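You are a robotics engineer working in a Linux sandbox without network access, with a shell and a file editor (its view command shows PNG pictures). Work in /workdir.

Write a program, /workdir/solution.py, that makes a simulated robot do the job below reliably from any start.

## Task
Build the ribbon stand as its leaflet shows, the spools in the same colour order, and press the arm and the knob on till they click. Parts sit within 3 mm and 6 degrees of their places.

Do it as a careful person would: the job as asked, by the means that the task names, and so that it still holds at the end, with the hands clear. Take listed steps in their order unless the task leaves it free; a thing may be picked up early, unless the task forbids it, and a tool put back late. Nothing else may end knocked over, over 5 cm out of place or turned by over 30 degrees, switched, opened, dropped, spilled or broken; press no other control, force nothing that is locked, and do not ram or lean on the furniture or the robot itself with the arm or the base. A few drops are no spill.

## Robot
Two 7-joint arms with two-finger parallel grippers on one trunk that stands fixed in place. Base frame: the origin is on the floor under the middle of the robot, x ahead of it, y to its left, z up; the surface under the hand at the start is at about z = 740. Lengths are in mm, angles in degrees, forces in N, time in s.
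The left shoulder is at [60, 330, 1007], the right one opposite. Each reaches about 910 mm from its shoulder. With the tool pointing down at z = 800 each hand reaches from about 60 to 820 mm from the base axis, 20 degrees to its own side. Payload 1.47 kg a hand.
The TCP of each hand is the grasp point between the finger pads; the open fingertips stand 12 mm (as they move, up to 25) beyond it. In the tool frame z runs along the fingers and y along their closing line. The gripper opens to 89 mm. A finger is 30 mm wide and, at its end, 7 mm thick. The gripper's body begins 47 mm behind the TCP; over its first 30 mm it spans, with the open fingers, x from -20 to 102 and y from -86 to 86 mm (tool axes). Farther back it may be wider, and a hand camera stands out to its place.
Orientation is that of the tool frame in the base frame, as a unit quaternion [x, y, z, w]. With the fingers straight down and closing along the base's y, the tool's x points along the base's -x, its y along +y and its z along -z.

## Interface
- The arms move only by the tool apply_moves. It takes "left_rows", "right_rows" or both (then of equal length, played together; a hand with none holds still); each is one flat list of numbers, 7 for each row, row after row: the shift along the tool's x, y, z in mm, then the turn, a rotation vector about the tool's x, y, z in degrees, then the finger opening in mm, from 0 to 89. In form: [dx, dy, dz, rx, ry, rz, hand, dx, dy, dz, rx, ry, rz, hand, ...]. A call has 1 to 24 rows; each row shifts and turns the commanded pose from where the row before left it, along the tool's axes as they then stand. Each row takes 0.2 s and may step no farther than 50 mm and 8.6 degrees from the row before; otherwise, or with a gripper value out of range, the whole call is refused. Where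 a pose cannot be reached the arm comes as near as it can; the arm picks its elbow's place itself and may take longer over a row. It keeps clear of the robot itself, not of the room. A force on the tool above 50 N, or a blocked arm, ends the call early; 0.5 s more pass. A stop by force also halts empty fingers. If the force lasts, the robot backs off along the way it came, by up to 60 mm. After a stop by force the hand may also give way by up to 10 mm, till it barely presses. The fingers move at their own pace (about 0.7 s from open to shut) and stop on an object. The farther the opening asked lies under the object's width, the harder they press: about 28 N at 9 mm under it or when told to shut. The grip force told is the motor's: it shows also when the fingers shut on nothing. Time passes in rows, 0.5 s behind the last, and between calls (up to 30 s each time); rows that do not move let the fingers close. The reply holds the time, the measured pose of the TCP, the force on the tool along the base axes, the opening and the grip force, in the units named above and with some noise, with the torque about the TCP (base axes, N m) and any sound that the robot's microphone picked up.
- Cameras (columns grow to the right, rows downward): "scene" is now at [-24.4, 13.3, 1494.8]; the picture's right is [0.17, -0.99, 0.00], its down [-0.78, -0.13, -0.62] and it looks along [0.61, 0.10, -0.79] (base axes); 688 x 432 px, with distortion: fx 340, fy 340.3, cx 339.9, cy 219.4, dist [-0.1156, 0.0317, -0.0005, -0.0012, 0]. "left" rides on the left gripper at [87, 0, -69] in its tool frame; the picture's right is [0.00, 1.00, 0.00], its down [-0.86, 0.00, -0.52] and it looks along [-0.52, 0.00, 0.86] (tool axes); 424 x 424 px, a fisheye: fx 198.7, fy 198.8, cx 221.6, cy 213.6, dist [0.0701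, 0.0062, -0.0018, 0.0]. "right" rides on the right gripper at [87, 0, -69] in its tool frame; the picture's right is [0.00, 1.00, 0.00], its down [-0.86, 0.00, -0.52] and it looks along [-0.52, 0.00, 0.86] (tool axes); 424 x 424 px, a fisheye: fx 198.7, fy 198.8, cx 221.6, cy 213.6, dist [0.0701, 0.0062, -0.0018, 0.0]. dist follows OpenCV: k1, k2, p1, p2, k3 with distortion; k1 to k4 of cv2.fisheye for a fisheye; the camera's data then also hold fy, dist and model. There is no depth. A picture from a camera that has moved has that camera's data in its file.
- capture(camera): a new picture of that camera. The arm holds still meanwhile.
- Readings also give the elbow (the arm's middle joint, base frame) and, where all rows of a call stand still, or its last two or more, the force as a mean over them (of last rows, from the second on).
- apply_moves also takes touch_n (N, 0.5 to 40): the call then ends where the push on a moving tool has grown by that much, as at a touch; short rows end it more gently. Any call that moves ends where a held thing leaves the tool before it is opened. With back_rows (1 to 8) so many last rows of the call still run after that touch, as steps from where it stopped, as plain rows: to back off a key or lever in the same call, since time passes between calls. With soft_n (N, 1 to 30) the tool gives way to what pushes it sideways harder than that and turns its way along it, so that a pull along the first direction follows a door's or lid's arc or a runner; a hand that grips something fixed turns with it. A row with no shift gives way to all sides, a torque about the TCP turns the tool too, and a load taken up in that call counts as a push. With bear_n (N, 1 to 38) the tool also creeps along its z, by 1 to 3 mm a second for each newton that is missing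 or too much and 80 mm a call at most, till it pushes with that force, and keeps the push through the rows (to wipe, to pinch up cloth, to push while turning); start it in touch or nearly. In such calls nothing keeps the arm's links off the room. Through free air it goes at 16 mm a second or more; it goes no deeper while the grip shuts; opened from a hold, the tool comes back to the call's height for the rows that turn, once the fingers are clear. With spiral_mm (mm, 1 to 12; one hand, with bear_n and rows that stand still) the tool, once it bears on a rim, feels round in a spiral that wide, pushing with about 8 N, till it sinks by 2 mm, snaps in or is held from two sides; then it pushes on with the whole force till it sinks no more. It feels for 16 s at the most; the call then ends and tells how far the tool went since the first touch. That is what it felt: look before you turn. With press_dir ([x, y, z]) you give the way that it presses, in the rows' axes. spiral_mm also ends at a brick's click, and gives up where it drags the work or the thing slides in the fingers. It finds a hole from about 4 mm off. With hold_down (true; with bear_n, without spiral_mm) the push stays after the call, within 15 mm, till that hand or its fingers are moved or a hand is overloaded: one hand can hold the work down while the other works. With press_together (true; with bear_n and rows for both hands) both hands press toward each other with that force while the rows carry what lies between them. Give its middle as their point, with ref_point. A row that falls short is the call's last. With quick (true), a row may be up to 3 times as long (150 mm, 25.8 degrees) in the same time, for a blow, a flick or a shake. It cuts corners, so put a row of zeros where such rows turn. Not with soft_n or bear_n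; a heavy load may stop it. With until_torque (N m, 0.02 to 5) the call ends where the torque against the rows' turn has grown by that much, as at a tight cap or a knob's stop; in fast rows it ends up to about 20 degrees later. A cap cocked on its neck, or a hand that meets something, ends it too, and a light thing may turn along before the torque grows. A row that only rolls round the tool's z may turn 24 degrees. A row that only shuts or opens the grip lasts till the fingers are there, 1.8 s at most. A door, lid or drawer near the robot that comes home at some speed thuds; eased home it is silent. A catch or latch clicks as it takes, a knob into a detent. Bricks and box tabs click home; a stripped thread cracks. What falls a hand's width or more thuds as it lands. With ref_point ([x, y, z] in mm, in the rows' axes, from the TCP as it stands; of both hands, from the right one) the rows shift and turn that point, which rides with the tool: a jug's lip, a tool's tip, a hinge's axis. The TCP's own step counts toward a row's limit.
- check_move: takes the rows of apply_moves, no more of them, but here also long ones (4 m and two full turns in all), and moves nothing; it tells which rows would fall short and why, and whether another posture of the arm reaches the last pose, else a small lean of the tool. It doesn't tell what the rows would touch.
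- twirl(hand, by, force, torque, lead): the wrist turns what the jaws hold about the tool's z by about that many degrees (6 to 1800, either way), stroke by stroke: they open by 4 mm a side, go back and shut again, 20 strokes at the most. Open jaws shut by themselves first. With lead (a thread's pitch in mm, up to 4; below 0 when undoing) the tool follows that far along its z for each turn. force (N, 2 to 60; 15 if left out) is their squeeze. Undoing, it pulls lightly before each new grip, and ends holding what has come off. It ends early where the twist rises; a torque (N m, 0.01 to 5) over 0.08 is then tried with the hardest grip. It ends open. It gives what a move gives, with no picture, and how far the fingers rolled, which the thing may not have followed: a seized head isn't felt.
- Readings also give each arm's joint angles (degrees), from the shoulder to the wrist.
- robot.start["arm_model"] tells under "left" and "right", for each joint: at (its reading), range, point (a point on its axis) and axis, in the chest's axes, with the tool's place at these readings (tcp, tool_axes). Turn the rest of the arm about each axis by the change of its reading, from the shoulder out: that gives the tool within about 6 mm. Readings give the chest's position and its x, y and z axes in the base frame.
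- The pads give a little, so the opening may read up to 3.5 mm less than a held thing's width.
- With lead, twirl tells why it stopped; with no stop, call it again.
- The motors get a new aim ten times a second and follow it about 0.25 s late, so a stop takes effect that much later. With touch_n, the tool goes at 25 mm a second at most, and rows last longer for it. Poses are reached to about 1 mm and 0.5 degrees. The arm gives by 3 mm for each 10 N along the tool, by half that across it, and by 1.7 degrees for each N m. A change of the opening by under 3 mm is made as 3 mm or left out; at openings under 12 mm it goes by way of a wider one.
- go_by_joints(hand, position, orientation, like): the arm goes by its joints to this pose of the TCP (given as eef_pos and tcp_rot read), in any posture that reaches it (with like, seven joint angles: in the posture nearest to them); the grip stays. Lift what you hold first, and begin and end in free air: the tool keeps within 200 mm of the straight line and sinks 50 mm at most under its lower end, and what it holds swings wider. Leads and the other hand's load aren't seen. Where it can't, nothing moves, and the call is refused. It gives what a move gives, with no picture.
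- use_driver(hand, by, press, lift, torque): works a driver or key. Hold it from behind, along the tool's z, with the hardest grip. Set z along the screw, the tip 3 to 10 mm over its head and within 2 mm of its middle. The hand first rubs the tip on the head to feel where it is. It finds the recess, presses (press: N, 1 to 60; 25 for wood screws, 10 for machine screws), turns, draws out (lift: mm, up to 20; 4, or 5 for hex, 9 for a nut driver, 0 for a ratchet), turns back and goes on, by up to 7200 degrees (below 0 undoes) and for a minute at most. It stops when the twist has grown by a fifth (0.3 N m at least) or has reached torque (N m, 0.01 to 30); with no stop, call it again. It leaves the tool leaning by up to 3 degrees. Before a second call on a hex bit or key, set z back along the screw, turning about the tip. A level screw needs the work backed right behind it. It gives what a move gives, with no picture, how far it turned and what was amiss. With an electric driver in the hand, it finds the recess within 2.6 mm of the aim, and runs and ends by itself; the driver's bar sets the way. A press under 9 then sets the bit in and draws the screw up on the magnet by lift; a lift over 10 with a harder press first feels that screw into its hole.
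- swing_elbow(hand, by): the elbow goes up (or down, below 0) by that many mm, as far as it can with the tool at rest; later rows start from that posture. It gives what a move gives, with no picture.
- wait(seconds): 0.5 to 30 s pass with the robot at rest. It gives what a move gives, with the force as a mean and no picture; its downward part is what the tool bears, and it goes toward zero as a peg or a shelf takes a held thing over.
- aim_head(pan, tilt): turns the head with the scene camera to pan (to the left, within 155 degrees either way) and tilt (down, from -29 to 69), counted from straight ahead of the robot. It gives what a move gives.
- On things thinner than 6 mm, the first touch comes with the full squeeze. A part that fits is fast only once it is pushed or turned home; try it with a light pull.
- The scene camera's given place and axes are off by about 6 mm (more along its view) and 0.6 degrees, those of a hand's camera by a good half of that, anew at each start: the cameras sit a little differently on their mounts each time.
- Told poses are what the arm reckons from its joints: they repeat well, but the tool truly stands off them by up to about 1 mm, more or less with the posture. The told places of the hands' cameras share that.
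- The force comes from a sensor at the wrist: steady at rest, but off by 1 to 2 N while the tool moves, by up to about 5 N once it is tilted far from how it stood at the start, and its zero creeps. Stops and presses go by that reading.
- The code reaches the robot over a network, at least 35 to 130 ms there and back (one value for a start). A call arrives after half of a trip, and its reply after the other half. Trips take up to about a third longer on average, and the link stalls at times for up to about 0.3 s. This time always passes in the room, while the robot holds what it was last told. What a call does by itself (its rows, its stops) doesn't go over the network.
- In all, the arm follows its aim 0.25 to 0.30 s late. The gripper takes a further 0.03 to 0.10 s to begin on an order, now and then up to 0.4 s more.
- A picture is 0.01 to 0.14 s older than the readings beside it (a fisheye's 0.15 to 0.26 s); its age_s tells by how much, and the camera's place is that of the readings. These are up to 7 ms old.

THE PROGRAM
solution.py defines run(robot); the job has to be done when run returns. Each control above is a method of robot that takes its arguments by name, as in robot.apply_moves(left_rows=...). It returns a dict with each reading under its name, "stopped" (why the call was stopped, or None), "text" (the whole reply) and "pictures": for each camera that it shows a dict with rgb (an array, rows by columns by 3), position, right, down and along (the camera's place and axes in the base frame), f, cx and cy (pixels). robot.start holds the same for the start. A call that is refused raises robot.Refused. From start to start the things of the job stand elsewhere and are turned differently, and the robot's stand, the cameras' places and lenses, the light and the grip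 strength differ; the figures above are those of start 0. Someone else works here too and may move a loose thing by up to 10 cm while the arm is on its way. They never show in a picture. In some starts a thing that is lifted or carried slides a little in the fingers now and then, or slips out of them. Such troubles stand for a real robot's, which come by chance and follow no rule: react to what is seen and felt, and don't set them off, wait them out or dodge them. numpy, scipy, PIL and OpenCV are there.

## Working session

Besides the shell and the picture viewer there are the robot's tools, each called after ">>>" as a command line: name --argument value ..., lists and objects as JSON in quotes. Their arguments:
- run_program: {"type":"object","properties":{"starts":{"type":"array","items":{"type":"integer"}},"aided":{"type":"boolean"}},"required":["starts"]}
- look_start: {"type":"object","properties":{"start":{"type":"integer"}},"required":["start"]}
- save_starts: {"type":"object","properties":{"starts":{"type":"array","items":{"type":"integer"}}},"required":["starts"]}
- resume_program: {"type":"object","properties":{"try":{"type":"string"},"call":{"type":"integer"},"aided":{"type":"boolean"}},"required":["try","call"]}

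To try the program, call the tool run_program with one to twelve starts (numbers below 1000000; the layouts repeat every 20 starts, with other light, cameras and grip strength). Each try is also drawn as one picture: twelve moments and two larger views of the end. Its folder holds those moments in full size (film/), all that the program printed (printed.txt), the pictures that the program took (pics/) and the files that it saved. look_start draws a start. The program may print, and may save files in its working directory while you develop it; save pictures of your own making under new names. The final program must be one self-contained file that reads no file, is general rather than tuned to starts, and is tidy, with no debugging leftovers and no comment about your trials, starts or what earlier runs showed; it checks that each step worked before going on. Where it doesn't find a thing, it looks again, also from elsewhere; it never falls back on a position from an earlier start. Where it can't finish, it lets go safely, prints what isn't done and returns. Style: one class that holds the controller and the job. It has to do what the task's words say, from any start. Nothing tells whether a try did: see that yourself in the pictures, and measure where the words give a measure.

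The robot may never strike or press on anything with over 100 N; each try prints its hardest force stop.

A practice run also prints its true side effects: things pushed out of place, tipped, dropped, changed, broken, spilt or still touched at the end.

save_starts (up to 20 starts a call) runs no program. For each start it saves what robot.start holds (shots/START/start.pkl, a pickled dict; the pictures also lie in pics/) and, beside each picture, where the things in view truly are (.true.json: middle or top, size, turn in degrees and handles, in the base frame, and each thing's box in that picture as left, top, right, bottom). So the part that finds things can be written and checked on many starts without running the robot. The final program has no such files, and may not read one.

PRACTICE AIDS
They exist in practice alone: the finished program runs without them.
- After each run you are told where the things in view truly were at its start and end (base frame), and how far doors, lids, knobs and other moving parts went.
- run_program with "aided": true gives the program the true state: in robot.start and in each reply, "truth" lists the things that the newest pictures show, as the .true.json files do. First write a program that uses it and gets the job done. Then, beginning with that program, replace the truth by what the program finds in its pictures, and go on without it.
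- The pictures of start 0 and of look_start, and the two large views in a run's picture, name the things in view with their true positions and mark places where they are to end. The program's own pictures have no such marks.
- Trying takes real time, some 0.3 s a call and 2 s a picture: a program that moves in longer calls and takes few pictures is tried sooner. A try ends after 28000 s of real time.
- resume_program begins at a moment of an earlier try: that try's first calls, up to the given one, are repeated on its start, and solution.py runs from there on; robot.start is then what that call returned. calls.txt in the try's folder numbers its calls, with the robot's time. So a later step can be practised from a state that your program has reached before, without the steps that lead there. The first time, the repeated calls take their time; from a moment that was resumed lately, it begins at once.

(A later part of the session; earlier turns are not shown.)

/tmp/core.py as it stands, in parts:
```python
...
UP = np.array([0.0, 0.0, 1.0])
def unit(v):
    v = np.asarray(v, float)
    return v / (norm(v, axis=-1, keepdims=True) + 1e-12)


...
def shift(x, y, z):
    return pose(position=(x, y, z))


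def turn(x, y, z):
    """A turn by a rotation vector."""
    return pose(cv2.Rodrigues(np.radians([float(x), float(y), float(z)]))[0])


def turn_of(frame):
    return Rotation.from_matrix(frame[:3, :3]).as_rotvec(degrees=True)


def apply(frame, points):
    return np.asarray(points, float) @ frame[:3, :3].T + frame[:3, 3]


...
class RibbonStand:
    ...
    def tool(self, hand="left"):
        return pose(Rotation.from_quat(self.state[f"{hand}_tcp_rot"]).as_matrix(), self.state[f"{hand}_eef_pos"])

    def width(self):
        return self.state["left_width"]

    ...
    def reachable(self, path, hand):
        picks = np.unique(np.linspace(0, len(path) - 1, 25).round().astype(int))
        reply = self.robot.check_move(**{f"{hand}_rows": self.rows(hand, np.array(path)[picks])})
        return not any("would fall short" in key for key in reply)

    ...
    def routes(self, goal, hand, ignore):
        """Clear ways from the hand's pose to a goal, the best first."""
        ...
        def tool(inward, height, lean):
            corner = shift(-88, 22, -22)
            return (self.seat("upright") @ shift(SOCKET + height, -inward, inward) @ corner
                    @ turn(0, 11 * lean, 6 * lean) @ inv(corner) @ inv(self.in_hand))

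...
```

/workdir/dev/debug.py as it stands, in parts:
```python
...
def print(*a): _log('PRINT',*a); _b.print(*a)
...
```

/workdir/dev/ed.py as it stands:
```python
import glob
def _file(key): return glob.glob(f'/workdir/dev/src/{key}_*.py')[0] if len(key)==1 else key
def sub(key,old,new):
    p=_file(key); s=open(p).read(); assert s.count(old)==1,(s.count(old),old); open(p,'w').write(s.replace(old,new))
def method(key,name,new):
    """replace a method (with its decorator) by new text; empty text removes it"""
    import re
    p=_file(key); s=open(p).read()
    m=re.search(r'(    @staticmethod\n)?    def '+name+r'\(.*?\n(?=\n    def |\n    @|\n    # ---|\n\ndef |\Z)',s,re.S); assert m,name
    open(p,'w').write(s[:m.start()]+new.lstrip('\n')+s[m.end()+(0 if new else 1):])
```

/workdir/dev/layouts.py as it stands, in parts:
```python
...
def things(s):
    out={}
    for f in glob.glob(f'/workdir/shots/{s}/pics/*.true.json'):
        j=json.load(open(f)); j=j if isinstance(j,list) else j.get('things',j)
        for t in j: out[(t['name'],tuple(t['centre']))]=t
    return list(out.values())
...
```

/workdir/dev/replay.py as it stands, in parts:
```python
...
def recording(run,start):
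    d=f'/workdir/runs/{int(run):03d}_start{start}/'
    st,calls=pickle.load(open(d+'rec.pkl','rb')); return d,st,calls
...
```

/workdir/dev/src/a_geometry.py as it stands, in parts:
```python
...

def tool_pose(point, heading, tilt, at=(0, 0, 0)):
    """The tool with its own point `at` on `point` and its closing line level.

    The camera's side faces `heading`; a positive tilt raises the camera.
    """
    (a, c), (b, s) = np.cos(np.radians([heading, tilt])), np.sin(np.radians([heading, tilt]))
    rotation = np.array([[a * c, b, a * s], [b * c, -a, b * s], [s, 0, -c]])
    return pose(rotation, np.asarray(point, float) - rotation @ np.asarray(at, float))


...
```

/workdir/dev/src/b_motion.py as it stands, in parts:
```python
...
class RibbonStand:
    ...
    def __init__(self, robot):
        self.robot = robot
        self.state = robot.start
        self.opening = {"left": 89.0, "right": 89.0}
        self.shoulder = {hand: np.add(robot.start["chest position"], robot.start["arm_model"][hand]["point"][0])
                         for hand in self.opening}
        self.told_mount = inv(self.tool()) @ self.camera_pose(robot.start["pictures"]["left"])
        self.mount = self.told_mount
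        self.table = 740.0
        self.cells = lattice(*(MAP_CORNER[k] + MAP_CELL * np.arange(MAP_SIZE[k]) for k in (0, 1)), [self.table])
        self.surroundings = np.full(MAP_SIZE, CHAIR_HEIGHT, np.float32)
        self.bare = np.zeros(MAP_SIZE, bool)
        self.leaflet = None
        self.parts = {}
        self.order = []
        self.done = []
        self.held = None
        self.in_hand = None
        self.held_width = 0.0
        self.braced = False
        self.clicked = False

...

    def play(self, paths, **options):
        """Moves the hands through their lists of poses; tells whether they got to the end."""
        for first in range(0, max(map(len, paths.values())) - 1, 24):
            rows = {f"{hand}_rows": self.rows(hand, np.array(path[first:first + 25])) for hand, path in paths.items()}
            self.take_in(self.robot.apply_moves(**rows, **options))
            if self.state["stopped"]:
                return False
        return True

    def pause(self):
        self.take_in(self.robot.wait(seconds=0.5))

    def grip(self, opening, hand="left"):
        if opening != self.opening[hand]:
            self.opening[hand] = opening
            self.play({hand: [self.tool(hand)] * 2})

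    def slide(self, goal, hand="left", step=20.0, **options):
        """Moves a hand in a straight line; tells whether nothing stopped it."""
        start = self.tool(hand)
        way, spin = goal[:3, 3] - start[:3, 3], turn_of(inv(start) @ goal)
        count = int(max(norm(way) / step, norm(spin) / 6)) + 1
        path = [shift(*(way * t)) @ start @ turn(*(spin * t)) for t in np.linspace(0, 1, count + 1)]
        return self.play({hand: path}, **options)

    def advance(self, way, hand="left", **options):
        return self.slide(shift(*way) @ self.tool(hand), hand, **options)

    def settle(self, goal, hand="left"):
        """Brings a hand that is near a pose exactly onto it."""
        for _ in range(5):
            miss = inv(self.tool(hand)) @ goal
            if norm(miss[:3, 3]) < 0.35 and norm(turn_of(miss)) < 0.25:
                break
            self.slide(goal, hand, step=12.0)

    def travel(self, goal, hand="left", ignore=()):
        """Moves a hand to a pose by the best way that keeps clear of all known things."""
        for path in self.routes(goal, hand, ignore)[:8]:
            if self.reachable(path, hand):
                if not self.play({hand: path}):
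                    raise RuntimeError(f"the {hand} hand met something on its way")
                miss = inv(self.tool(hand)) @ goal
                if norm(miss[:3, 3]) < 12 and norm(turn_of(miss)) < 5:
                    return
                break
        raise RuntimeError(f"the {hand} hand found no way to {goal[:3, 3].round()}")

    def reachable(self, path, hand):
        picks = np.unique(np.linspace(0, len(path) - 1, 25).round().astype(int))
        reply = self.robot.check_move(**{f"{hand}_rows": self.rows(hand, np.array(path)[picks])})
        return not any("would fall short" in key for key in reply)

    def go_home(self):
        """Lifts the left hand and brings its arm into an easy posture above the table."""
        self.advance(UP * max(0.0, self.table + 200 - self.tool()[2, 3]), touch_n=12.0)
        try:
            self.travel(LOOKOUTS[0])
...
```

View /workdir/start0/pics/000_scene.png

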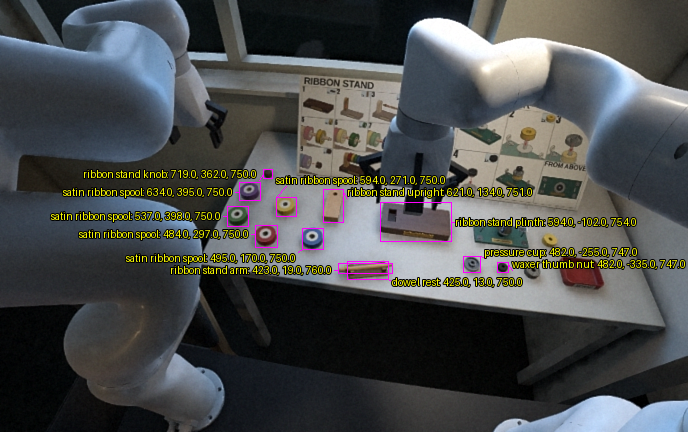

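```bash
cd /workdir && dev/L 16 12 | head -150
```

```text
 0 survey 0 t 0.00
 2 travel r [380,-400,1050]/[100,0] [-1,-30,-9,131,-4,79,-108] 0.16
 5 travel l [440,370,1030]/[0,25] [10,-39,-15,148,-11,45,2] 0.14
 9 travel l [440,170,1030]/[0,25] [15,-30,11,142,-7,45,30] 0.02
 13 travel l [420,0,1030]/[0,25] [15,-12,32,124,-15,50,56] 0.02
 17 travel l [604.8,253.7,851.1]/[80,35] [5,30,18,102,-48,68,128] 0.20
 21 travel l [623.3,331.2,870.1]/[60,-5] [-27,28,30,99,-11,59,66] 0.02
 26 travel l [631,400.5,838]/[-100,45] [-58,66,60,77,-11,78,-107] 0.16
 28 mount [-0.42,1.09,2.83] [-0.25,0.24,0.25] 739.98 ['red','yellow','green','blue','purple'] plinth err[0.6,0.8,-0]t0 upright err[0.5,0.4,0]t0 red err[0,0.7,-0]t0 yellow err[0.9,0.8,-0]t0 green err[0.7,1.1,-0]
 28 == build plinth t 55.00
 28 move_part plinth . t 55.00
 31 travel l [712.6,156.6,845]/[1,0] [3,50,20,66,-16,67,23] 0.18
 33 relocate plinth moved 0.31 sup 0.81 plinth err[0.3,0.6,-0]t0
 46 picked plinth (90,0,0) 8.47 w 17.60 sup 0.70 0.77 [-0.54,86.59,36.19] plinth err[-0.9,0.2,-0.5]t0
 47 set_down [694.2,56.5,738.8]/[-100,-180] t 78.30
 51 travel l [678.7,-28.6,789]/[170,-0] [16,72,40,40,-39,76,-148] 0.17
 62 travel l [651,45.2,878.1]/[15,25] [28,30,2,97,-30,38,65] 0.16
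 64 relocate plinth moved 1.22 sup 0.85 plinth err[0.4,0.2,0.5]t0
 64 == build upright t 108.10
 64 unbrace t 108.10
 64 move_part upright . t 108.10
 67 travel l [664.8,236.7,835.9]/[-25,0] [-5,36,17,90,-12,55,-9] 0.15
 69 relocate upright moved 0.55 sup 0.81 upright err[0.3,0,-0]t0
 84 picked upright (0,0,0) 3.01 w 43.90 sup 0.84 0.82 [35.84,0.58,4.52] upright err[-0,-0.3,0.2]t0
 85 set_down [654.4,265.5,761.4]/[-65,-180] t 131.10
 87 travel l [668.7,232.7,779.9]/[115,0] [18,42,-11,90,10,49,118] 0.16
 98 travel l [652.5,270.5,839.7]/[-65,45] [-52,41,53,113,25,28,-97] 0.14
 100 relocate upright moved 1.47 sup 0.82 upright err[-0.6,1,0.4]t0
 116 picked upright (180,45,36) 1.21 w 43.90 sup 0.82 0.84 [-1.05,0.65,10.27] upright err[-0.5,0.5,-0.4]t0
 120 travel l [556.6,-95.6,842.8]/[35,45] [50,44,5,82,-55,66,118] 0.15
 122 stand sup 0.80 moved [0.06,-0.12,-0.23] lean -89.47 plinth err[0.5,0.1,0.3]t0
 124 travel l [688.7,-7.4,898.3]/[80,-34] [6,60,29,47,9,74,100] 0.18
 126 held [0.17,0.08,-0.74] [-0.01,0.58,-0] sup 0.77 0.77 w 43.90 upright err[0.6,0.1,0.2]t79
 149 travel l [659.2,-14.9,922.7]/[10,15] [11,43,34,72,-37,63,60] 0.14
 151 stand sup 0.78 moved [0.37,2.62,-0.03] lean -0.30 plinth err[1.3,1,0.2]t0 upright err[0.4,1.2,-0.1]t90
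 151 confirm upright sup 0.79 [-0.12,0.02,-0.04]
 151 == build arm t 221.60
 154 travel l [544.6,94,845.6]/[-92,-20] [-8,40,51,97,-47,77,-32] 0.15
 156 relocate arm moved 1.21 sup 0.61 arm err[0.4,0.8,0]t90
 170 picked arm (0,-20,0) 0.68 w 12.00 sup 0.73 0.74 [-52.28,0.39,34.93] arm err[-0,-0.1,1.1]t90
 171 engage arm 13.00 t 243.80
 174 travel l [702.3,99.2,941.2]/[80,-20] [-2,48,28,59,0,74,98] 0.18
 178 travel l [702.5,99.4,896.2]/[80,-20] [-2,49,27,64,0,68,96] 0.02
 180 stand sup 0.72 moved [-0.16,0.12,-0.22] lean -0.53 plinth err[0.9,1.4,-0.1]t0 upright err[0.3,1.4,-0.3]t90
 180 unbrace t 257.10
 183 travel r [673,-73.4,836.9]/[80,60] [5,41,5,95,77,54,-127] 0.19
 189 braced [677,-49.3,837]/[80,60] [-0.2,-0.7,-1.4]
 191 travel l [703.2,98.6,941.4]/[80,-20] [0,48,26,57,0,75,98] 0.02
 195 travel l [703,99,896.4]/[80,-20] [-2,50,28,63,-2,69,97] 0.02
 197 stand sup 0.67 moved [-0.2,-0.12,-0.07] lean -0.84 plinth err[0.9,1.6,-0.2]t0 upright err[0.1,0.3,-0.4]t90
 197 held [0.04,0.21,0.41] [0.14,0.22,-0] sup 0.66 0.61 w 12.00 arm err[0.8,1.9,1.5]t90
 215 feed True (0,0) [0.37,-0.03,2.61] [0.6,0.5,-1.8]
 215 press 19.00 t 292.60
 224 ! apply_moves None snap [697.9,61.4,852.2] 12.00
 224 force [2.5,11.2,-0.3] [-3,-9.9,-0.3]
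 236 travel l [677.2,50.2,921.4]/[10,5] [6,46,33,65,-28,72,48] 0.19
 238 stand sup 0.73 moved [0.63,1.78,-0.64] lean -0.17 plinth err[0.5,1.1,-0.3]t0 upright err[0.4,1.7,-0.3]t92 arm err[0.7,0.6,1.9]t92
 238 confirm arm sup 0.68 [-0,-0.09,-0.12]
 238 == build red t 316.30
 241 travel l [511.9,426.3,838]/[80,49] [-2,14,9,132,-68,57,137] 0.20
 243 relocate red moved 0.75 sup 0.90 red err[0,-0.1,0]t0
 260 picked red (80,49,0) 1.03 w 55.20 sup 0.86 0.86 [-15.74,0.53,22.41] red err[0.4,-0.1,1]t0
 261 engage red 18.00 t 341.80
 263 travel l [715.9,169,933.1]/[80,-40] [-18,55,38,56,10,78,84] 0.22
 267 travel l [716,169.1,888.1]/[80,-40] [-18,57,37,61,11,72,81] 0.02
 269 stand sup 0.71 moved [-0.94,-0.21,-0.02] lean -0.49 plinth err[0.1,1.1,-0.9]t0 upright err[-0.2,1.6,-0.7]t92 arm err[-0.2,0.4,1.9]t92
 269 held [0.17,0.03,-0.16] [0.01,-0.71,0] sup 0.83 0.83 w 55.20 red err[0.5,0.4,0.7]t90
 289 feed True (0,0) [-0.43,-0.21,96.67] [1,0.5,-1.7]
 300 travel l [657.9,30,914.8]/[-20,15] [-6,39,44,87,-36,53,28] 0.18
 302 stand sup 0.75 moved [0.68,0.66,0.07] lean 0.02 plinth err[0.6,0.6,-0.7]t0 upright err[0.4,2,-0.4]t92 arm err[0.5,1,1.6]t92 red err[1,1.1,0.4]t92
 302 confirm red sup 0.77 [0.34,-1.52,0.01]
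 302 == build yellow t 391.20
 306 travel l [613.6,344.9,838]/[-70,49] [-77,61,70,115,-10,37,-84] 0.18
 308 relocate yellow moved 1.06 sup 0.89 yellow err[-0.2,1,-0]t0
 325 picked yellow (-70,49,0) 0.75 w 54.90 sup 0.87 0.84 [-15.75,0.53,24.15] yellow err[-1.1,0.9,0.6]t0
 326 engage yellow 18.00 t 418.40
 329 travel l [715.5,171,933.5]/[80,-41] [-160,-58,133,53,76,100,64] 0.21
 333 travel l [715.7,171,888.5]/[80,-41] [-158,-60,133,57,77,97,61] 0.19
 335 stand sup 0.76 moved [-0.56,1.02,-1.1] lean 0.81 plinth err[-0.1,0.3,-1.3]t0 upright err[-0.1,2.6,-1.1]t92 arm err[-0.1,2.1,0]t92 red err[0.5,2.1,-0.7]t92
 336 braced [676.6,-47.3,836.4]/[80,60] [-0.4,-2.5,-2]
 338 travel l [714.8,173.5,930.3]/[80,-42] [-160,-57,135,54,75,99,64] 0.02
 342 travel l [714.9,172.8,885.3]/[80,-42] [-158,-60,135,58,76,96,60] 0.02
 344 stand sup 0.81 moved [0.08,1.07,-0.51] lean 1.37 plinth err[-0,0.9,-1.6]t0 upright err[-0.1,2.3,-1.3]t92 arm err[0.1,2.1,-0.9]t92 red err[0.5,2.2,-1.2]t92
 345 braced [676.7,-44.7,837.3]/[80,60] [-0.5,-2.5,-0.8]
 347 travel l [715.6,175.4,928.3]/[80,-42] [-160,-58,134,55,76,99,62] 0.02
 351 travel l [715.7,174.2,883.3]/[80,-42] [-159,-61,134,56,77,97,60] 0.02
 353 stand sup 0.80 moved [0.2,2.04,0] lean 1.43 plinth err[0.4,0.2,-1.7]t0 upright err[-0.1,2.4,-1.3]t92 arm err[0.4,2.1,-0.9]t92 red err[0.7,2.2,-1.2]t92
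 354 braced [675.8,-42.6,836.6]/[79,60] [-1.3,-2.9,-1.1]
 354 held [0.1,0.05,-0] [0.02,-0.59,0] sup 0.78 0.78 w 54.90 yellow err[1.2,0.5,-0.2]t92
 374 feed True (0,0) [-0.03,-0.03,75.51] [1,0.1,-1.8]
 385 travel l [662.2,55.2,912.7]/[-20,15] [-118,-41,130,88,38,53,-17] 0.19
 387 stand sup 0.76 moved [-0.04,0,0.31] lean 1.18 plinth err[1,0.3,-1.4]t0 upright err[-0.1,0.5,-1.2]t92 arm err[0.4,0.1,-0.5]t92 yellow err[0.5,0.4,-0.4]t92
 387 confirm yellow sup 0.74 [0.25,0.25,-0.19]
 387 == build green t 486.10
 390 travel l [612.1,128.8,838]/[30,49] [-84,-63,111,121,34,15,50] 0.19
 392 relocate green moved 0.79 sup 0.86 green err[0.3,0.4,-0]t0
 409 picked green (30,49,0) 1.70 w 56.00 sup 0.85 0.86 [-15.76,0.58,23.33] green err[-0,0.1,0.8]t0
 410 engage green 18.00 t 511.90
 412 travel l [716.1,176.5,928.3]/[79,-42] [-162,-57,138,53,73,98,63] 0.19
 416 travel l [716.3,175.5,883.3]/[79,-42] [-160,-60,138,57,75,95,60] 0.02
 418 stand sup 0.78 moved [-0.37,0.32,-0.85] lean 1.75 plinth err[0.3,0,-1.7]t0 upright err[-0.7,0.5,-1.6]t92 arm err[0.1,0.4,-1.5]t92 yellow err[0.1,0.7,-1.2]t92
 418 held [0.12,0.11,-0.34] [0.02,-0.62,0] sup 0.79 0.79 w 56.00 green err[0.6,0.6,-0]t91
 438 feed True (0,0) [-0.11,0.06,56.34] [1.1,0.5,-0.5]
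 448 travel l [678,61.4,916]/[9,5] [-125,-52,126,67,40,74,15] 0.20
 450 stand sup 0.78 moved [0.02,-0.69,0.08] lean 1.68 plinth err[0.9,0.6,-1.5]t0 upright err[-0.4,-0.2,-1.6]t92 arm err[0.1,-0.3,-1.4]t92 green err[-0,0.1,-0.8]t92
 450 confirm green sup 0.71 [-0.02,-0.25,-0.03]
 450 == build blue t 557.40
 453 travel l [496.7,300,838]/[70,49] [-75,-74,100,136,38,42,69] 0.16
 455 relocate blue moved 0.94 sup 0.88 blue err[0.1,0.2,0]t0
 472 picked blue (70,49,0) 1.08 w 54.90 sup 0.83 0.83 [-15.81,0.64,22.51] blue err[0.6,-0.3,0.9]t0
 473 engage blue 18.00 t 582.40
 475 travel l [715.7,176.4,925.8]/[79,-42] [-161,-58,135,54,75,100,63] 0.21
 479 travel l [715.9,175,880.9]/[79,-42] [-159,-61,135,57,77,96,59] 0.02
 481 stand sup 0.81 moved [0.31,-0.08,-0.16] lean 1.79 plinth err[0.4,0.2,-1.7]t0 upright err[-0.4,-0.3,-1.6]t92 arm err[0.5,-1.3,-1.6]t92 green err[0.3,0,-0.9]t92
 481 held [0.01,0.07,-0.07] [0.01,-0.06,0] sup 0.79 0.79 w 54.90 blue err[0.9,1.1,-0.1]t92
 501 feed True (0,0) [-0.11,0.03,35.04] [0.9,-0.2,-1]
 511 travel l [682.1,80.8,915.3]/[9,5] [-125,-54,122,67,44,76,12] 0.17
 513 stand sup 0.76 moved [-0.95,-0.67,-0.47] lean 1.88 plinth err[0.7,0.7,-1.6]t0 upright err[-1.1,-1,-1.9]t92 arm err[-0.5,-2,-2]t92 blue err[-0.9,0.5,-2]t92
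 513 confirm blue sup 0.77 [-0.14,0.14,-0.18]
 513 == build purple t 626.20
 517 travel l [756.9,454.9,838]/[-40,49] [-168,-54,134,86,98,67,-112] 0.18
 519 relocate purple moved 1.24 sup 0.85 purple err[-0.2,0.1,-0]t0
 536 picked purple (-40,49,0) 0.54 w 56.00 sup 0.83 0.84 [-16.47,0.6,23.27] purple err[-0.4,0.3,0.5]t0
 537 engage purple 18.00 t 653.70
 540 travel l [715.4,177,924.8]/[79,-43] [-156,-63,121,54,88,105,62] 0.21
 544 travel l [715.4,175.5,879.8]/[79,-43] [-156,-66,122,56,89,103,58] 0.02
 546 stand sup 0.83 moved [0.7,0.1,0.26] lean 1.82 plinth err[0.5,0.2,-1.6]t0 upright err[-0.7,-0.8,-1.8]t92 arm err[0.1,-1.9,-1.8]t92 blue err[-0.3,0.6,-1.8]t92
 546 held [0.13,0.06,-0.16] [0.02,-0.63,0] sup 0.79 0.79 w 56.00 purple err[0.7,0.1,0.1]t92
 566 feed True (0,0) [0.09,-0.06,15.06] [2.2,1.9,0.6]
 576 travel l [685.6,100.3,914.4]/[9,5] [-121,-65,102,67,62,85,4] 0.17
 578 stand sup 0.76 moved [-0.88,-0.7,-0.65] lean 1.95 plinth err[0.7,0.4,-1.6]t0 upright err[-1.1,-1.7,-2.2]t92 arm err[-0.7,-2.6,-2.3]t92 purple err[-0.3,0,-2.1]t92
 578 confirm purple sup 0.69 [-0.11,-0.72,-0.15]
 578 == build knob t 703.10
 581 travel l [608.4,45.3,840.1]/[0,49] [-77,-78,106,115,104,23,-24] 0.17
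 583 relocate knob moved 0.62 sup 0.74 knob err[-0.2,0.6,0]t0
 600 picked knob (0,49,0) 3.77 w 25.20 sup 0.68 0.65 [-18.33,0.39,26.69] knob err[-0.2,-0.4,-0.6]t0
 601 engage knob 7.00 t 726.90
 604 travel l [715.8,180.1,925.7]/[79,-43] [-157,-63,122,53,86,105,62] 0.22
 608 travel l [716,178.5,880.8]/[79,-43] [-156,-65,123,57,87,102,58] 0.02
 610 stand sup 0.78 moved [0.57,0.39,0.76] lean 1.67 plinth err[0.5,0.2,-1.4]t0 upright err[-0.7,-1.1,-1.9]t92 arm err[-0.1,-2.2,-1.8]t92 purple err[0.3,0.4,-1.3]t92
 610 held [0.1,0.22,-4.99] [0.04,0.08,0.02] sup 0.86 0.86 w 25.20 knob err[0,-5.6,0]t92
 626 feed False (0,0) [1,0.08,4.66] [2.3,3.5,-1.4]
 629 travel l [717.4,184.9,926.6]/[79,-42] [-158,-63,122,52,86,106,62] 0.17
 633 travel l [717.5,183.6,881.6]/[79,-42] [-157,-66,122,56,88,103,58] 0.02
 635 stand sup 0.79 moved [0.09,0.61,0.23] lean 1.52 plinth err[0.5,0.5,-1.5]t0 upright err[-0.8,-1.4,-2]t92 arm err[-0.1,-1.6,-1.7]t92 purple err[0.3,1,-1.1]t92
 635 held [-0.04,0.01,-0.51] [0,0.04,0] sup 0.85 0.85 w 25.20 knob err[-0.6,-6.1,0.3]t92
 651 feed True (0,0) [-0.02,-0.28,4.18] [2.1,1.3,0.1]
 651 press 19.00 t 780.40
 671 ! apply_moves None snap [711.4,145,838.4] 25.20
 671 force [4.5,18.1,1.9] [-7.3,-18.4,2]
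```

View /workdir/runs/016_start12/film.png

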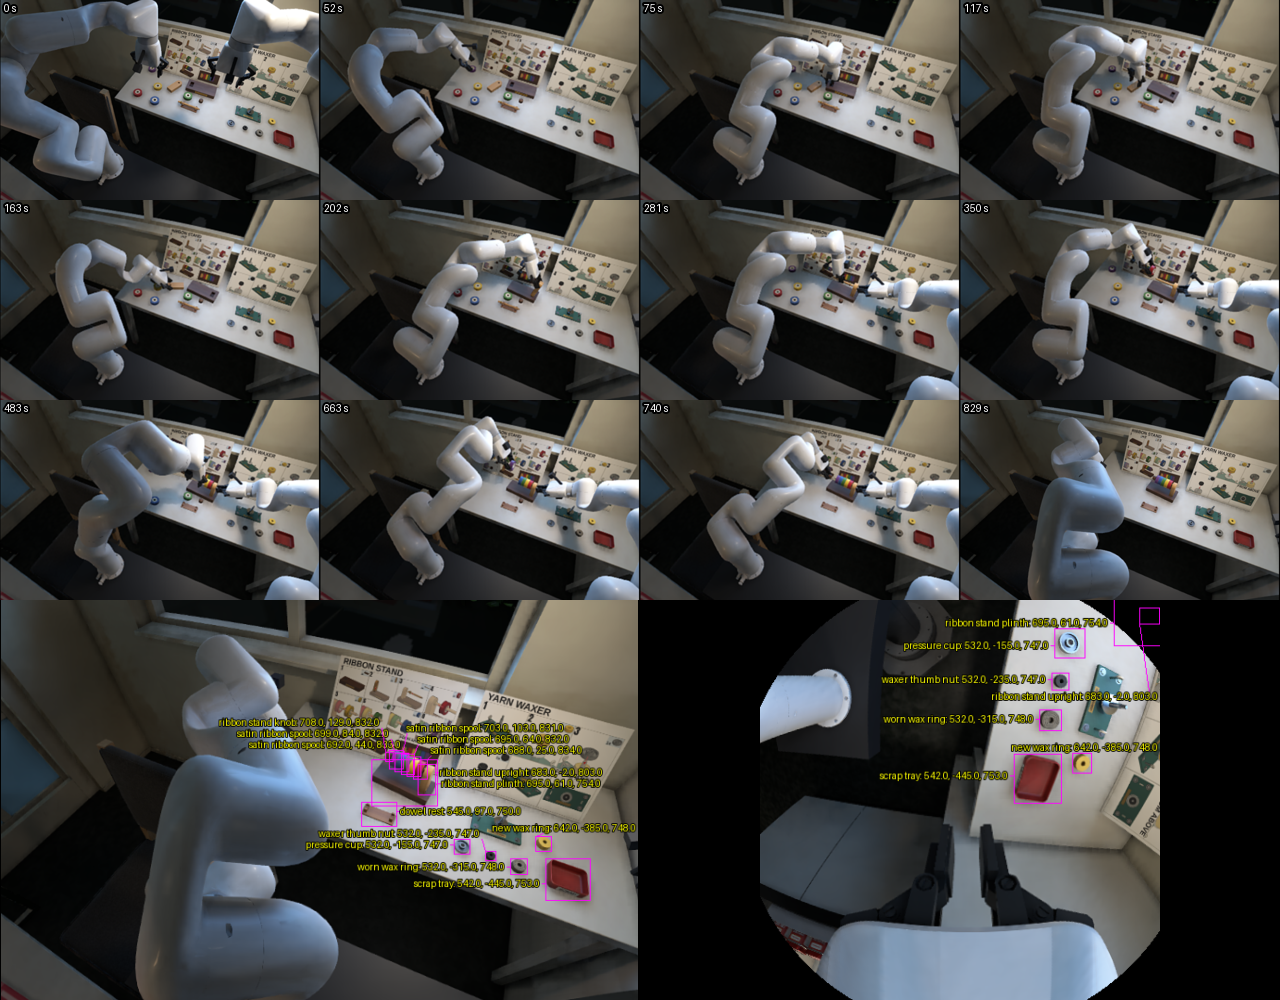

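```bash
cd /workdir && cat > /tmp/e.py <<'E'
import sys; sys.path.insert(0,'dev')
exec(open('dev/off.py').read())
from replay import recording
d,st,calls=recording(16,2)
am=st['arm_model']['left']; print({k:np.round(v,1).tolist() for k,v in am.items()})
def fk(q,hand='left'):
    am=st['arm_model'][hand]; T=np.eye(4); pts=[]
    for a,p,ax,v in zip(am['at'],am['point'],am['axis'],q):
        pts.append(apply(T,p)); T=T@shift(*p)@turn(*(np.array(ax)*(v-a)))@shift(*-np.array(p))
    return np.array(pts)+st['chest position']
S=np.array([60,330,1007.])
for run,s in ((16,2),):
    d,st,calls=recording(run,s)
    for i,(n,k,r) in enumerate(calls):
        if n=='apply_moves' and (len(k.get('left_rows',[]))>7*7 or r['stopped']):
            P=fk(r['left_joint angles']); e=np.array(r['left_elbow'])-S; w=unit(P[5]-S); e2=e-(e@w)*w; u=unit(UP-w[2]*w)
            print(i+1,len(k.get('left_rows',[]))//7,r['left_eef_pos'],np.round(r['left_joint angles']).astype(int),np.round(r['left_elbow']),P[5].round(),round(np.degrees(np.arctan2(e2@np.cross(u,w),e2@u))),str(r['stopped'])[:200])
print([t for t in [c for c in calls if c[0]=='capture'][3][2]['truth']][:3])
E
python3 /tmp/e.py; dev/L 16 0 'slipped|!|PRINT|picked'; dev/L 15 0 'slipped|!|PRINT|picked'
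```

```text
 48 picked plinth (90,0,0) 4.02 w 17.70 sup 0.70 0.75 [-1.07,86.61,35.42] plinth err[-0.9,-0.5,-0.3]t0
 87 picked upright (0,0,0) 2.90 w 43.90 sup 0.78 0.77 [36.75,0.64,4.26] upright err[0.1,-0.7,0]t0
 118 picked upright (0,-15,30) 1.07 w 43.90 sup 0.63 0.63 [2.73,0.59,7.05] upright err[-0.2,-0.1,-0.2]t0
 174 picked arm (0,-20,0) 0.52 w 12.00 sup 0.62 0.69 [-52.29,0.44,35.01] arm err[-0.7,-1.2,0.8]t90
 233 ! apply_moves None snap [589.4,-22.4,852.5] 11.50
 274 picked red (70,49,0) 1.16 w 55.90 sup 0.85 0.85 [-15.96,0.57,23.07] red err[0.5,-0.3,0.8]t0
 348 picked yellow (60,49,0) 0.79 w 55.90 sup 0.84 0.83 [-16.97,0.61,21.45] yellow err[0.3,-1.3,1.2]t0
 412 picked green (-50,49,0) 1.01 w 54.10 sup 0.81 0.79 [-15.7,0.64,23.27] green err[-1,-1.2,0.9]t0
 472 picked blue (-90,49,0) 1.01 w 55.20 sup 0.85 0.82 [-15.53,0.69,23.54] blue err[-1.1,0,1.1]t0
 558 picked purple (-60,49,0) 0.69 w 54.10 sup 0.78 0.77 [-15.89,0.63,23.33] purple err[-1.2,-0.9,1.4]t0
 562 ! apply_moves stopped in row 5 (left hand): the held thing left the tool; the commanded pose is now the measured one thud [611.2,162.3,966] 0.00
 562 PRINT the purple slipped out of the fingers
 600 picked purple (-90,49,0) 0.82 w 54.50 sup 0.83 0.81 [-15.3,0.55,23.33] purple err[-1.9,-0.3,1.2]t0
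 758 picked knob (-60,49,0) 0.55 w 25.50 sup 0.41 0.47 [-17.05,0.41,26.87] knob err[-1.3,-0.7,-0.1]t0
 797 ! apply_moves None snap [602.7,57.7,839.5] 26.00Traceback (most recent call last):
  File "/tmp/e.py", line 5, in <module>
    am=st['arm_model']['left']; print({k:np.round(v,1).tolist() for k,v in am.items()})
                                         ~~~~~~~~^^^^^
    return _wrapfunc(a, 'round', decimals=decimals, out=out)
    return _wrapit(obj, method, *args, **kwds)
    result = getattr(arr, method)(*args, **kwds)
numpy._core._exceptions._UFuncOutputCastingError: Cannot cast ufunc 'multiply' output from dtype('float64') to dtype('bool') with casting rule 'same_kind'
grep: /workdir/runs/015_start0/log.txt: No such file or directory
```

```bash
cd /workdir && sed -i 's/print({k:np.round(v,1).tolist() for k,v in am.items()})/print(am)/' /tmp/e.py && python3 /tmp/e.py; grep -E 'slipped|!' runs/015_start0/printed.txt | cut -c1-220
```

```text
{'at': [-48.74, -36.13, 22.4, 140.3, 13.56, 74.13, 145.97], 'range': [[-175.0, 175.0], [-116.0, 118.0], [-175.0, 175.0], [-3.0, 181.0], [-175.0, 175.0], [-95.0, 178.0], [-175.0, 175.0]], 'point': [[60.0, 330.0, 0.0], [60.0, 330.0, 0.0], [-53.9, 200.1, 236.6], [-13.0, 216.4, 265.3], [287.0, 397.6, 244.2], [287.0, 397.6, 244.2], [350.0, 440.2, 147.2]], 'axis': [[0.0, 0.0, -1.0], [-0.7517, 0.6595, 0.0], [0.3888, 0.4433, -0.8077], [-0.4921, 0.841, 0.2246], [-0.7967, -0.5391, 0.2731], [-0.5607, 0.8281, -0.0009], [-0.0008, 0.0006, 1.0]], 'slides': [False, False, False, False, False, False, False], 'tcp': [350.1, 440.1, -2.6], 'tool_axes': [[-1.0, -0.0013, -0.0008], [-0.0013, 1.0, -0.0006], [0.0008, -0.0006, -1.0]]}
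4 24 [421.4, 384.3, 1024.3] [-14 -36   9 145  -6  54  34] [ -65.  291. 1274.] [ 281.  333. 1235.] -8 None
9 9 [440.4, 169.0, 1031.1] [  6 -31  20 142   0  44  24] [ -51.  323. 1283.] [ 273.  201. 1225.] -13 None
13 8 [420.5, -0.1, 1029.5] [  2 -14  44 124 -11  49  52] [  22.  295. 1300.] [ 274.   60. 1233.] -12 None
17 20 [562.4, 290.9, 851.7] [-17  24  38 114 -55  68 132] [ 220.  344. 1257.] [ 491.  202. 1084.] 15 None
21 10 [582.5, 367.7, 870.5] [-50  27  50 109 -19  58  68] [ 195.  429. 1253.] [ 518.  398. 1119.] 21 None
25 24 [588.3, 424.8, 911.1] [-88  59  83 109 -27  58 -72] [ 123.  583. 1151.] [ 469.  559. 1096.] 60 None
26 8 [588.9, 437.2, 838.7] [ -72   75   76   84  -28   83 -100] [ 197.  587. 1069.] [ 544.  613. 1022.] 70 None
31 24 [627.2, 186.6, 846.4] [-29  44  55  95 -40  63  26] [ 277.  400. 1198.] [ 568.  232. 1093.] 35 None
32 13 [650.6, 35.4, 846.8] [  6  47  37  79 -46  64  95] [ 298.  274. 1176.] [ 557.   54. 1086.] 26 None
54 9 [634.2, -27.1, 791.3] [  3  54  43  84 -55  52  65] [ 316.  279. 1150.] [ 540.   40. 1022.] 33 None
69 10 [607.6, 253.6, 835.8] [-38  38  54 105 -36  57  35] [ 247.  421. 1220.] [ 544.  293. 1083.] 30 None
91 15 [579.1, 257.4, 780.6] [-47  48  62 112 -53  55 -34] [ 253.  468. 1187.] [ 522.  307. 1028.] 41 None
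124 12 [640.7, 178.2, 874.8] [-56  74  80  99 -34  54 -68] [ 263.  536. 1078.] [ 570.  373. 1028.] 72 None
128 10 [646.6, 45.1, 891.3] [-43  80  80  97 -28  40 -68] [ 307.  491. 1049.] [575. 271. 996.] 76 stopped in row 9 (left hand): the arm was blocked (forearm on something outside); the commanded pose is now the measured one
[{'name': 'ribbon stand plinth', 'centre': [598.0, 104.0, 754.0], 'size': [190.0, 90.0, 28.0], 'yaw': 131.0, 'tilt': 0, 'foot_top_z': [740.0, 768.0]}, {'name': 'ribbon stand upright', 'centre': [609.0, 254.0, 751.0], 'size': [110.0, 44.0, 22.0], 'yaw': -177.0, 'tilt': 0, 'foot_top_z': [740.0, 762.0]}, {'name': 'satin ribbon spool', 'centre': [639.0, 341.0, 750.0], 'size': [56.0, 56.0, 20.0], 'yaw': 34.0, 'tilt': 0, 'foot_top_z': [740.0, 760.0]}]
the plinth slipped out of the fingers
the green slipped out of the fingers
```

```bash
cd /workdir && ls runs/016_start2/film | head -20; dev/L 16 2 | tail -22; tail -5 runs/016_start2/calls.txt | cut -c1-300
```

```text
00_0s.png
01_11s.png
02_35s.png
03_57s.png
04_69s.png
05_79s.png
06_91s.png
07_102s.png
08_114s.png
09_134s.png
10_149s.png
11_159s.png
 91 travel l [579.2,256.7,779.9]/[-76,-0] [-47,48,62,112,-53,55,-34] 0.17
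 102 travel l [587.3,224.4,838.9]/[-77,-15] [-31,44,60,99,-50,76,-30] 0.01
 104 relocate upright moved 1.13 sup 0.78 upright err[-0.1,-0.2,-0.2]t0
 121 picked upright (0,-15,30) 1.01 w 44.00 sup 0.74 0.73 [2.49,-0.25,6.9] upright err[-0.2,1.6,0.2]t0
 124 travel l [639.8,177.5,874.6]/[-90,45] [-56,74,80,99,-34,54,-68] 0.15
 126 stand sup 0.84 moved [-0.39,-0.39,-0] lean -89.60 plinth err[0.7,-0.7,-0.2]t0
 128 ! apply_moves stopped in row 9 (left hand): the arm was blocked (forearm on something outside); the commanded pose is now the measured one None [646.6,45.1,891.3] 44.00
 128 PRINT the left hand met something on its way
 128 recover t 159.30
 128 Traceback (most recent call last):
 File "solution.py",line 1369,in run
 try: job.run()
 ~~~~~~~^^
 File "solution.py",line 1289,in run
 self.recover()
 ~~~~~~~~~~~~^^
 File "solution.py",line 1340,in g
 r=orig(self,*a,**k)
 File "solution.py",line 1277,in recover
 raise KeyError
KeyError
 128 PRINT CRASH KeyError()
124 154.8 s apply_moves
125 155.8 s wait
126 155.9 s capture
127 156.2 s check_move
128 159.3 s apply_moves
```

View /workdir/runs/016_start2/film.png

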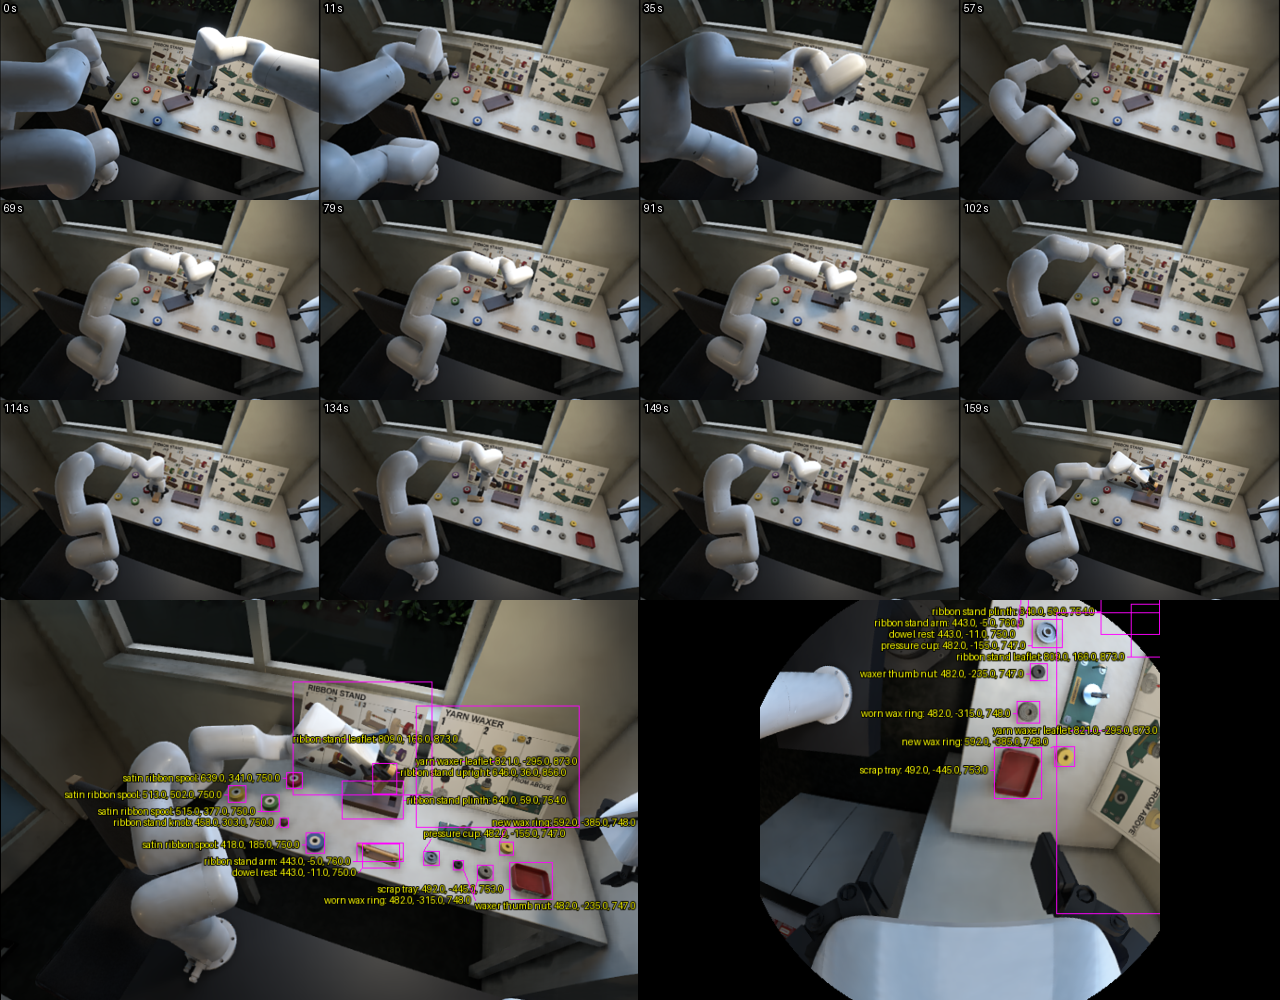

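```bash
cd /workdir && cat > /tmp/p.py <<'E'
import sys; sys.path.insert(0,'dev')
from ed import *
sub('b','''        self.shoulder = {hand''','''        self.aim = {hand: self.tool(hand) for hand in self.opening}
        self.shoulder = {hand''')
method('b','rows','''
    def rows(self, hand, path):
        steps = inv([self.aim[hand], *path[:-1]]) @ np.array(path)
        return [float(value) for step in steps for value in (*step[:3, 3], *turn_of(step), self.opening[hand])]
''')
method('b','take_in','''
    def take_in(self, reply, halted=()):
        """Adopts a reply's readings; the aims of halted hands are where these now stand."""
        self.state = reply
        self.aim.update({hand: self.tool(hand) for hand in halted})
        self.clicked |= "snap" in str(reply.get("heard"))
        if self.held and self.width() < 0.7 * self.held_width:
            name, self.held = self.held, None
            self.parts[name] = self.tool() @ self.in_hand
            raise RuntimeError(f"the {name} slipped out of the fingers")
''')
method('b','play','''
    def play(self, paths, **options):
        """Moves the hands through their lists of poses; tells whether they got to the end."""
        for first in range(0, max(map(len, paths.values())), 24):
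            pieces = {hand: path[first:first + 24] for hand, path in paths.items()}
            reply = self.robot.apply_moves(**{f"{hand}_rows": self.rows(hand, piece) for hand, piece in pieces.items()},
                                           **options)
            self.aim.update({hand: piece[-1] for hand, piece in pieces.items()})
            self.take_in(reply, paths if reply["stopped"] else ())
            if reply["stopped"]:
                return False
        return True
''')
sub('b','[self.tool(hand)] * 2})','[self.aim[hand]]})')
method('b','slide','''
    def slide(self, goal, hand="left", step=20.0, **options):
        """Moves a hand in a straight line; tells whether nothing stopped it."""
        distance, angle = apart(self.aim[hand], goal)
        count = int(max(distance / step, angle / 6)) + 1
        return self.play({hand: [blend(self.aim[hand], goal, (k + 1) / count) for k in range(count)]}, **options)
''')
sub('b','shift(*way) @ self.tool(hand), hand','shift(*way) @ self.aim[hand], hand')
method('b','settle','''
    def settle(self, goal, hand="left"):
        """Brings a hand in free air exactly onto a nearby pose, and corrects its reckoned aim by the readings."""
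        for _ in range(4):
            if not self.slide(goal, hand, step=12.0):
                raise RuntimeError(f"the {hand} hand met something")
            distance, angle = apart(self.tool(hand), goal)
            self.aim[hand] = blend(goal, self.tool(hand), 1.0 if distance > 1.6 or angle > 0.7 else 0.3)
            if distance < 0.8 and angle < 0.3:
                break
''')
method('b','travel','''
    def travel(self, goal, hand="left", ignore=()):
        """Moves a hand to a pose by the best way that keeps clear of all known things."""
        path = next((path for path in self.routes(goal, hand, ignore)[:8] if self.reachable(path, hand)), None)
        if path is None:
            raise RuntimeError(f"the {hand} hand found no way to {goal[:3, 3].round()}")
        for piece in np.array_split(path, len(path) // 8 + 1):
            self.raise_elbow(hand)
            if not self.play({hand: piece}):
                raise RuntimeError(f"the {hand} hand met something on its way")
        distance, angle = apart(self.tool(hand), goal)
        if distance > 12 or angle > 5:
            raise RuntimeError(f"the {hand} hand fell short of {goal[:3, 3].round()}")
        self.settle(goal, hand)

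    def raise_elbow(self, hand):
        """Swings an elbow that has sunk to the side back up, away from the furniture."""
        lean = np.prod(np.sin(np.radians(self.state[f"{hand}_joint angles"][1:3])))
        if abs(lean) > 0.5:
            self.take_in(self.robot.swing_elbow(hand=hand, by=150.0), [hand])
''')
sub('a','''def tool_pose(''','''def apart(a, b):
    """The distance and the angle between two poses."""
    return norm(b[:3, 3] - a[:3, 3]), norm(turn_of(inv(a) @ b))


def blend(a, b, share):
    """The pose that lies a share of the way from one to another."""
    return shift(*(share * (b - a)[:3, 3])) @ a @ turn(*(share * turn_of(inv(a) @ b)))


def tool_pose(''')
sub('b','''        start = self.tool(hand)
        carried''','''        start = self.aim[hand]
        carried''')
E
python3 /tmp/p.py; cat runs/017_start11/printed.txt | cut -c1-330 | head -30
```

```text
[328.0, 455.0, 1040.0] [-34.8, 80.4, 72.2, 90.5, 6.9, 35.2, -97.8]
[317.9, 332.1, 1155.8] [-4.8, 50.4, 22.3, 85.2, 71.3, 60.1, -128.0] [14.9  1.   2.3] 155.8 time_s: 155.8
left_eef_pos: [667.3, 5.5, 870.0]
left_tcp_rot: [0.571, -0.561, 0.424, 0.424]
left_ft_force: [-0.2, -1.8, 3.1]
left_moment: [0.58, -0.08
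0 0 [ 2.1 -0.5  0.2] [-1.7  0.2 -0.6] [-2.1  0.  -1.1] [-0.1 -1.5  1.4]
0.8 0 [ 2.  -0.   0.8] [-0.9  0.7  1.1] [-4.2 -0.4  0.5] [ 0.6 -0.5  0.3]
-0.8 0 [ 2.3  0.2 -0.4] [-0.3 -0.2 -1.3] [-1.7  0.6 -0.5] [-1.3  1.4  3.7]
0 0.8 [1.3 0.7 0.2] [-0.2 -0.2 -0. ] [-1.2  0.9 -0.6] [-3.2  1.5  5.6]
0 -0.8 [ 1.6 -0.8 -0.6] [-0.7 -0.8 -0.7] [-2.  -0.6  0.4] [ 0.5 -0.7  3.4]
1.5 0 [ 1.8 -0.   1.4] [-0.5  0.   1.4] [-2.1 -0.1  0.3] [ 0.4 -1.5  4.1]
-1.5 0 [ 1.6 -0.6 -0.9] [-0.5  0.4 -2.1] [-0.7  0.7 -2.1] [-1.4  1.4  5. ]
0 1.5 [2.4 1.4 0.9] [-0.9  1.2 -0.3] [-0.9  1.3 -0.5] [-3.9  1.3  6.4]
0 -1.5 [ 2.1 -1.  -0.3] [-1.2 -1.3  1.2] [-1.8 -0.7  0.3] [1.8 0.5 3.6]
2.2 0 [1.2 0.2 1.8] [-0.5  0.4  2.8] [-0.7  0.2  1.6] [0.2 0.8 5.9]
-2.2 0 [ 2.3  0.4 -1.9] [-0.8 -0.4 -3.6] [-0.7 -0.5 -3.5] [-1.8  0.4  6.1]
0 2.2 [ 2.   2.2 -0. ] [-0.7  2.8  0.1] [-0.7  2.9 -0.2] [-1.5  0.8  5.7]
0 -2.2 [ 1.5 -3.4  0.1] [-0.9 -0.8  0.1] [-1.9 -1.2  0.1] [ 1.3 -0.2  3.3]
0 0 [ 2.2  0.1 -0.3] [ 2.2 -0.1 -0.4] [-8.3  1.6  2. ] [ 2.7  0.4 -4.1]
[322.7, 337.0, 1147.0]
done ['plinth'] calls 174 cpu 1
```

```bash
cd /workdir && cat > /tmp/e.py <<'E'
import sys; sys.path.insert(0,'dev')
import numpy as np
from replay import recording
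d,st,calls=recording(17,11)
for i,(n,k,r) in list(enumerate(calls))[-14:]:
    rows=np.array(k.get('left_rows',[0]*7)).reshape(-1,7)
    print(i+1,n,len(rows),rows[:,:6].sum(0).round(1),r['time_s'],r['left_eef_pos'],r['left_ft_force'],r['left_joint angles'],r['stopped'])
print(calls[-3][2].keys())
E
python3 /tmp/e.py
```

```text
161 apply_moves 4 [ 8.7  0.  -2.2 -0.   0.  -0. ] 311.3 [663.4, 6.1, 859.5] [-0.4, -1.6, 3.1] [-6.2, 52.0, 23.7, 85.9, 72.3, 60.3, -130.8] None
162 apply_moves 1 [-0.  -2.5 -0.2  0.2  0.1  0.1] 312.3 [665.8, 7.0, 859.2] [-0.4, -1.4, 2.7] [-6.2, 52.1, 23.7, 85.7, 72.5, 60.0, -130.7] None
163 apply_moves 1 [ 0.5 -0.   0.6 -0.3  0.2  0.1] 313.1 [666.2, 5.8, 860.4] [-0.2, -1.5, 3.2] [-6.3, 52.5, 23.8, 85.2, 72.3, 60.6, -130.8] None
164 apply_moves 1 [-1.   0.3 -0.3  0.  -0.3 -0.1] 313.9 [666.0, 5.8, 859.4] [-0.3, -1.6, 3.1] [-6.0, 52.4, 23.6, 85.2, 72.1, 60.3, -130.4] None
165 apply_moves 1 [-0.   0.1 -0.5  0.1  0.2  0. ] 314.9 [665.6, 7.0, 858.9] [-0.2, -1.7, 3.3] [-6.3, 52.6, 23.8, 85.3, 72.3, 60.6, -130.9] None
166 apply_moves 1 [ 0.8 -0.2  0.5  0.1 -0.3 -0. ] 315.7 [666.1, 5.9, 860.0] [-0.4, -1.5, 3.2] [-6.0, 52.3, 23.6, 85.2, 72.0, 60.2, -130.3] None
167 apply_moves 1 [-3.5  0.2  0.5  0.1  0.3  0. ] 316.5 [665.5, 6.9, 856.6] [-0.8, -1.2, 4.0] [-6.4, 52.6, 23.9, 85.8, 72.8, 60.0, -131.4] None
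168 apply_moves 1 [ 0.1 -0.3  0.6 -0.5 -0.3  0.2] 317.4 [665.9, 5.6, 857.2] [-1.3, -1.3, 5.5] [-6.0, 52.7, 23.6, 85.0, 72.0, 60.3, -130.5] None
169 apply_moves 1 [-0.8  0.  -0.5  0.1  0.2  0. ] 318.2 [665.4, 5.8, 856.7] [-0.5, -2.8, 5.8] [-6.2, 52.8, 23.7, 85.2, 72.1, 60.4, -130.9] None
170 apply_moves 1 [-0.3 -0.5 -0.4  0.2  0.  -0. ] 319.0 [665.6, 6.0, 856.7] [-1.5, -3.0, 6.9] [-6.2, 52.9, 23.7, 85.0, 72.0, 60.5, -130.7] None
171 apply_moves 1 [-0.2 -0.3 -0.2  0.2 -0.1  0.1] 319.9 [665.9, 6.3, 856.6] [-3.0, -2.3, 7.3] [-6.3, 52.9, 23.8, 85.3, 72.4, 60.3, -131.1] None
172 apply_moves 4 [-3.   0.   0.8 -0.  -0.2 -0. ] 321.6 [666.0, 6.1, 856.7] [-4.5, -1.9, 11.2] [-6.2, 53.0, 23.7, 84.9, 72.0, 60.5, -130.7] None
173 apply_moves 7 [-6.   0.1  1.3  0.2 -0.1  0.1] 323.6 [666.7, 7.4, 846.4] [-0.3, -1.9, 3.2] [-6.0, 53.5, 23.5, 85.1, 72.3, 59.4, -131.9] None
174 apply_moves 4 [ 8.7 -0.  -2.3  0.  -0.   0. ] 325.1 [666.7, 7.9, 855.2] [-0.2, -1.6, 3.1] [-6.2, 52.6, 23.7, 85.5, 72.2, 59.6, -131.1] None
dict_keys(['stopped', 'time_s', 'left_eef_pos', 'left_tcp_rot', 'left_ft_force', 'left_moment', 'left_width', 'left_grip_force', 'left_joint angles', 'left_elbow', 'right_eef_pos', 'right_tcp_rot', 'right_ft_force', 'right_moment', 'right_width', 'right_grip_force', 'right_joint angles', 'right_elbow', "left joints allow a turn about the tool's z of", 'chest position', 'chest axes', 'head pan, tilt', 'stops so far', 'truth', 'pictures'])
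```

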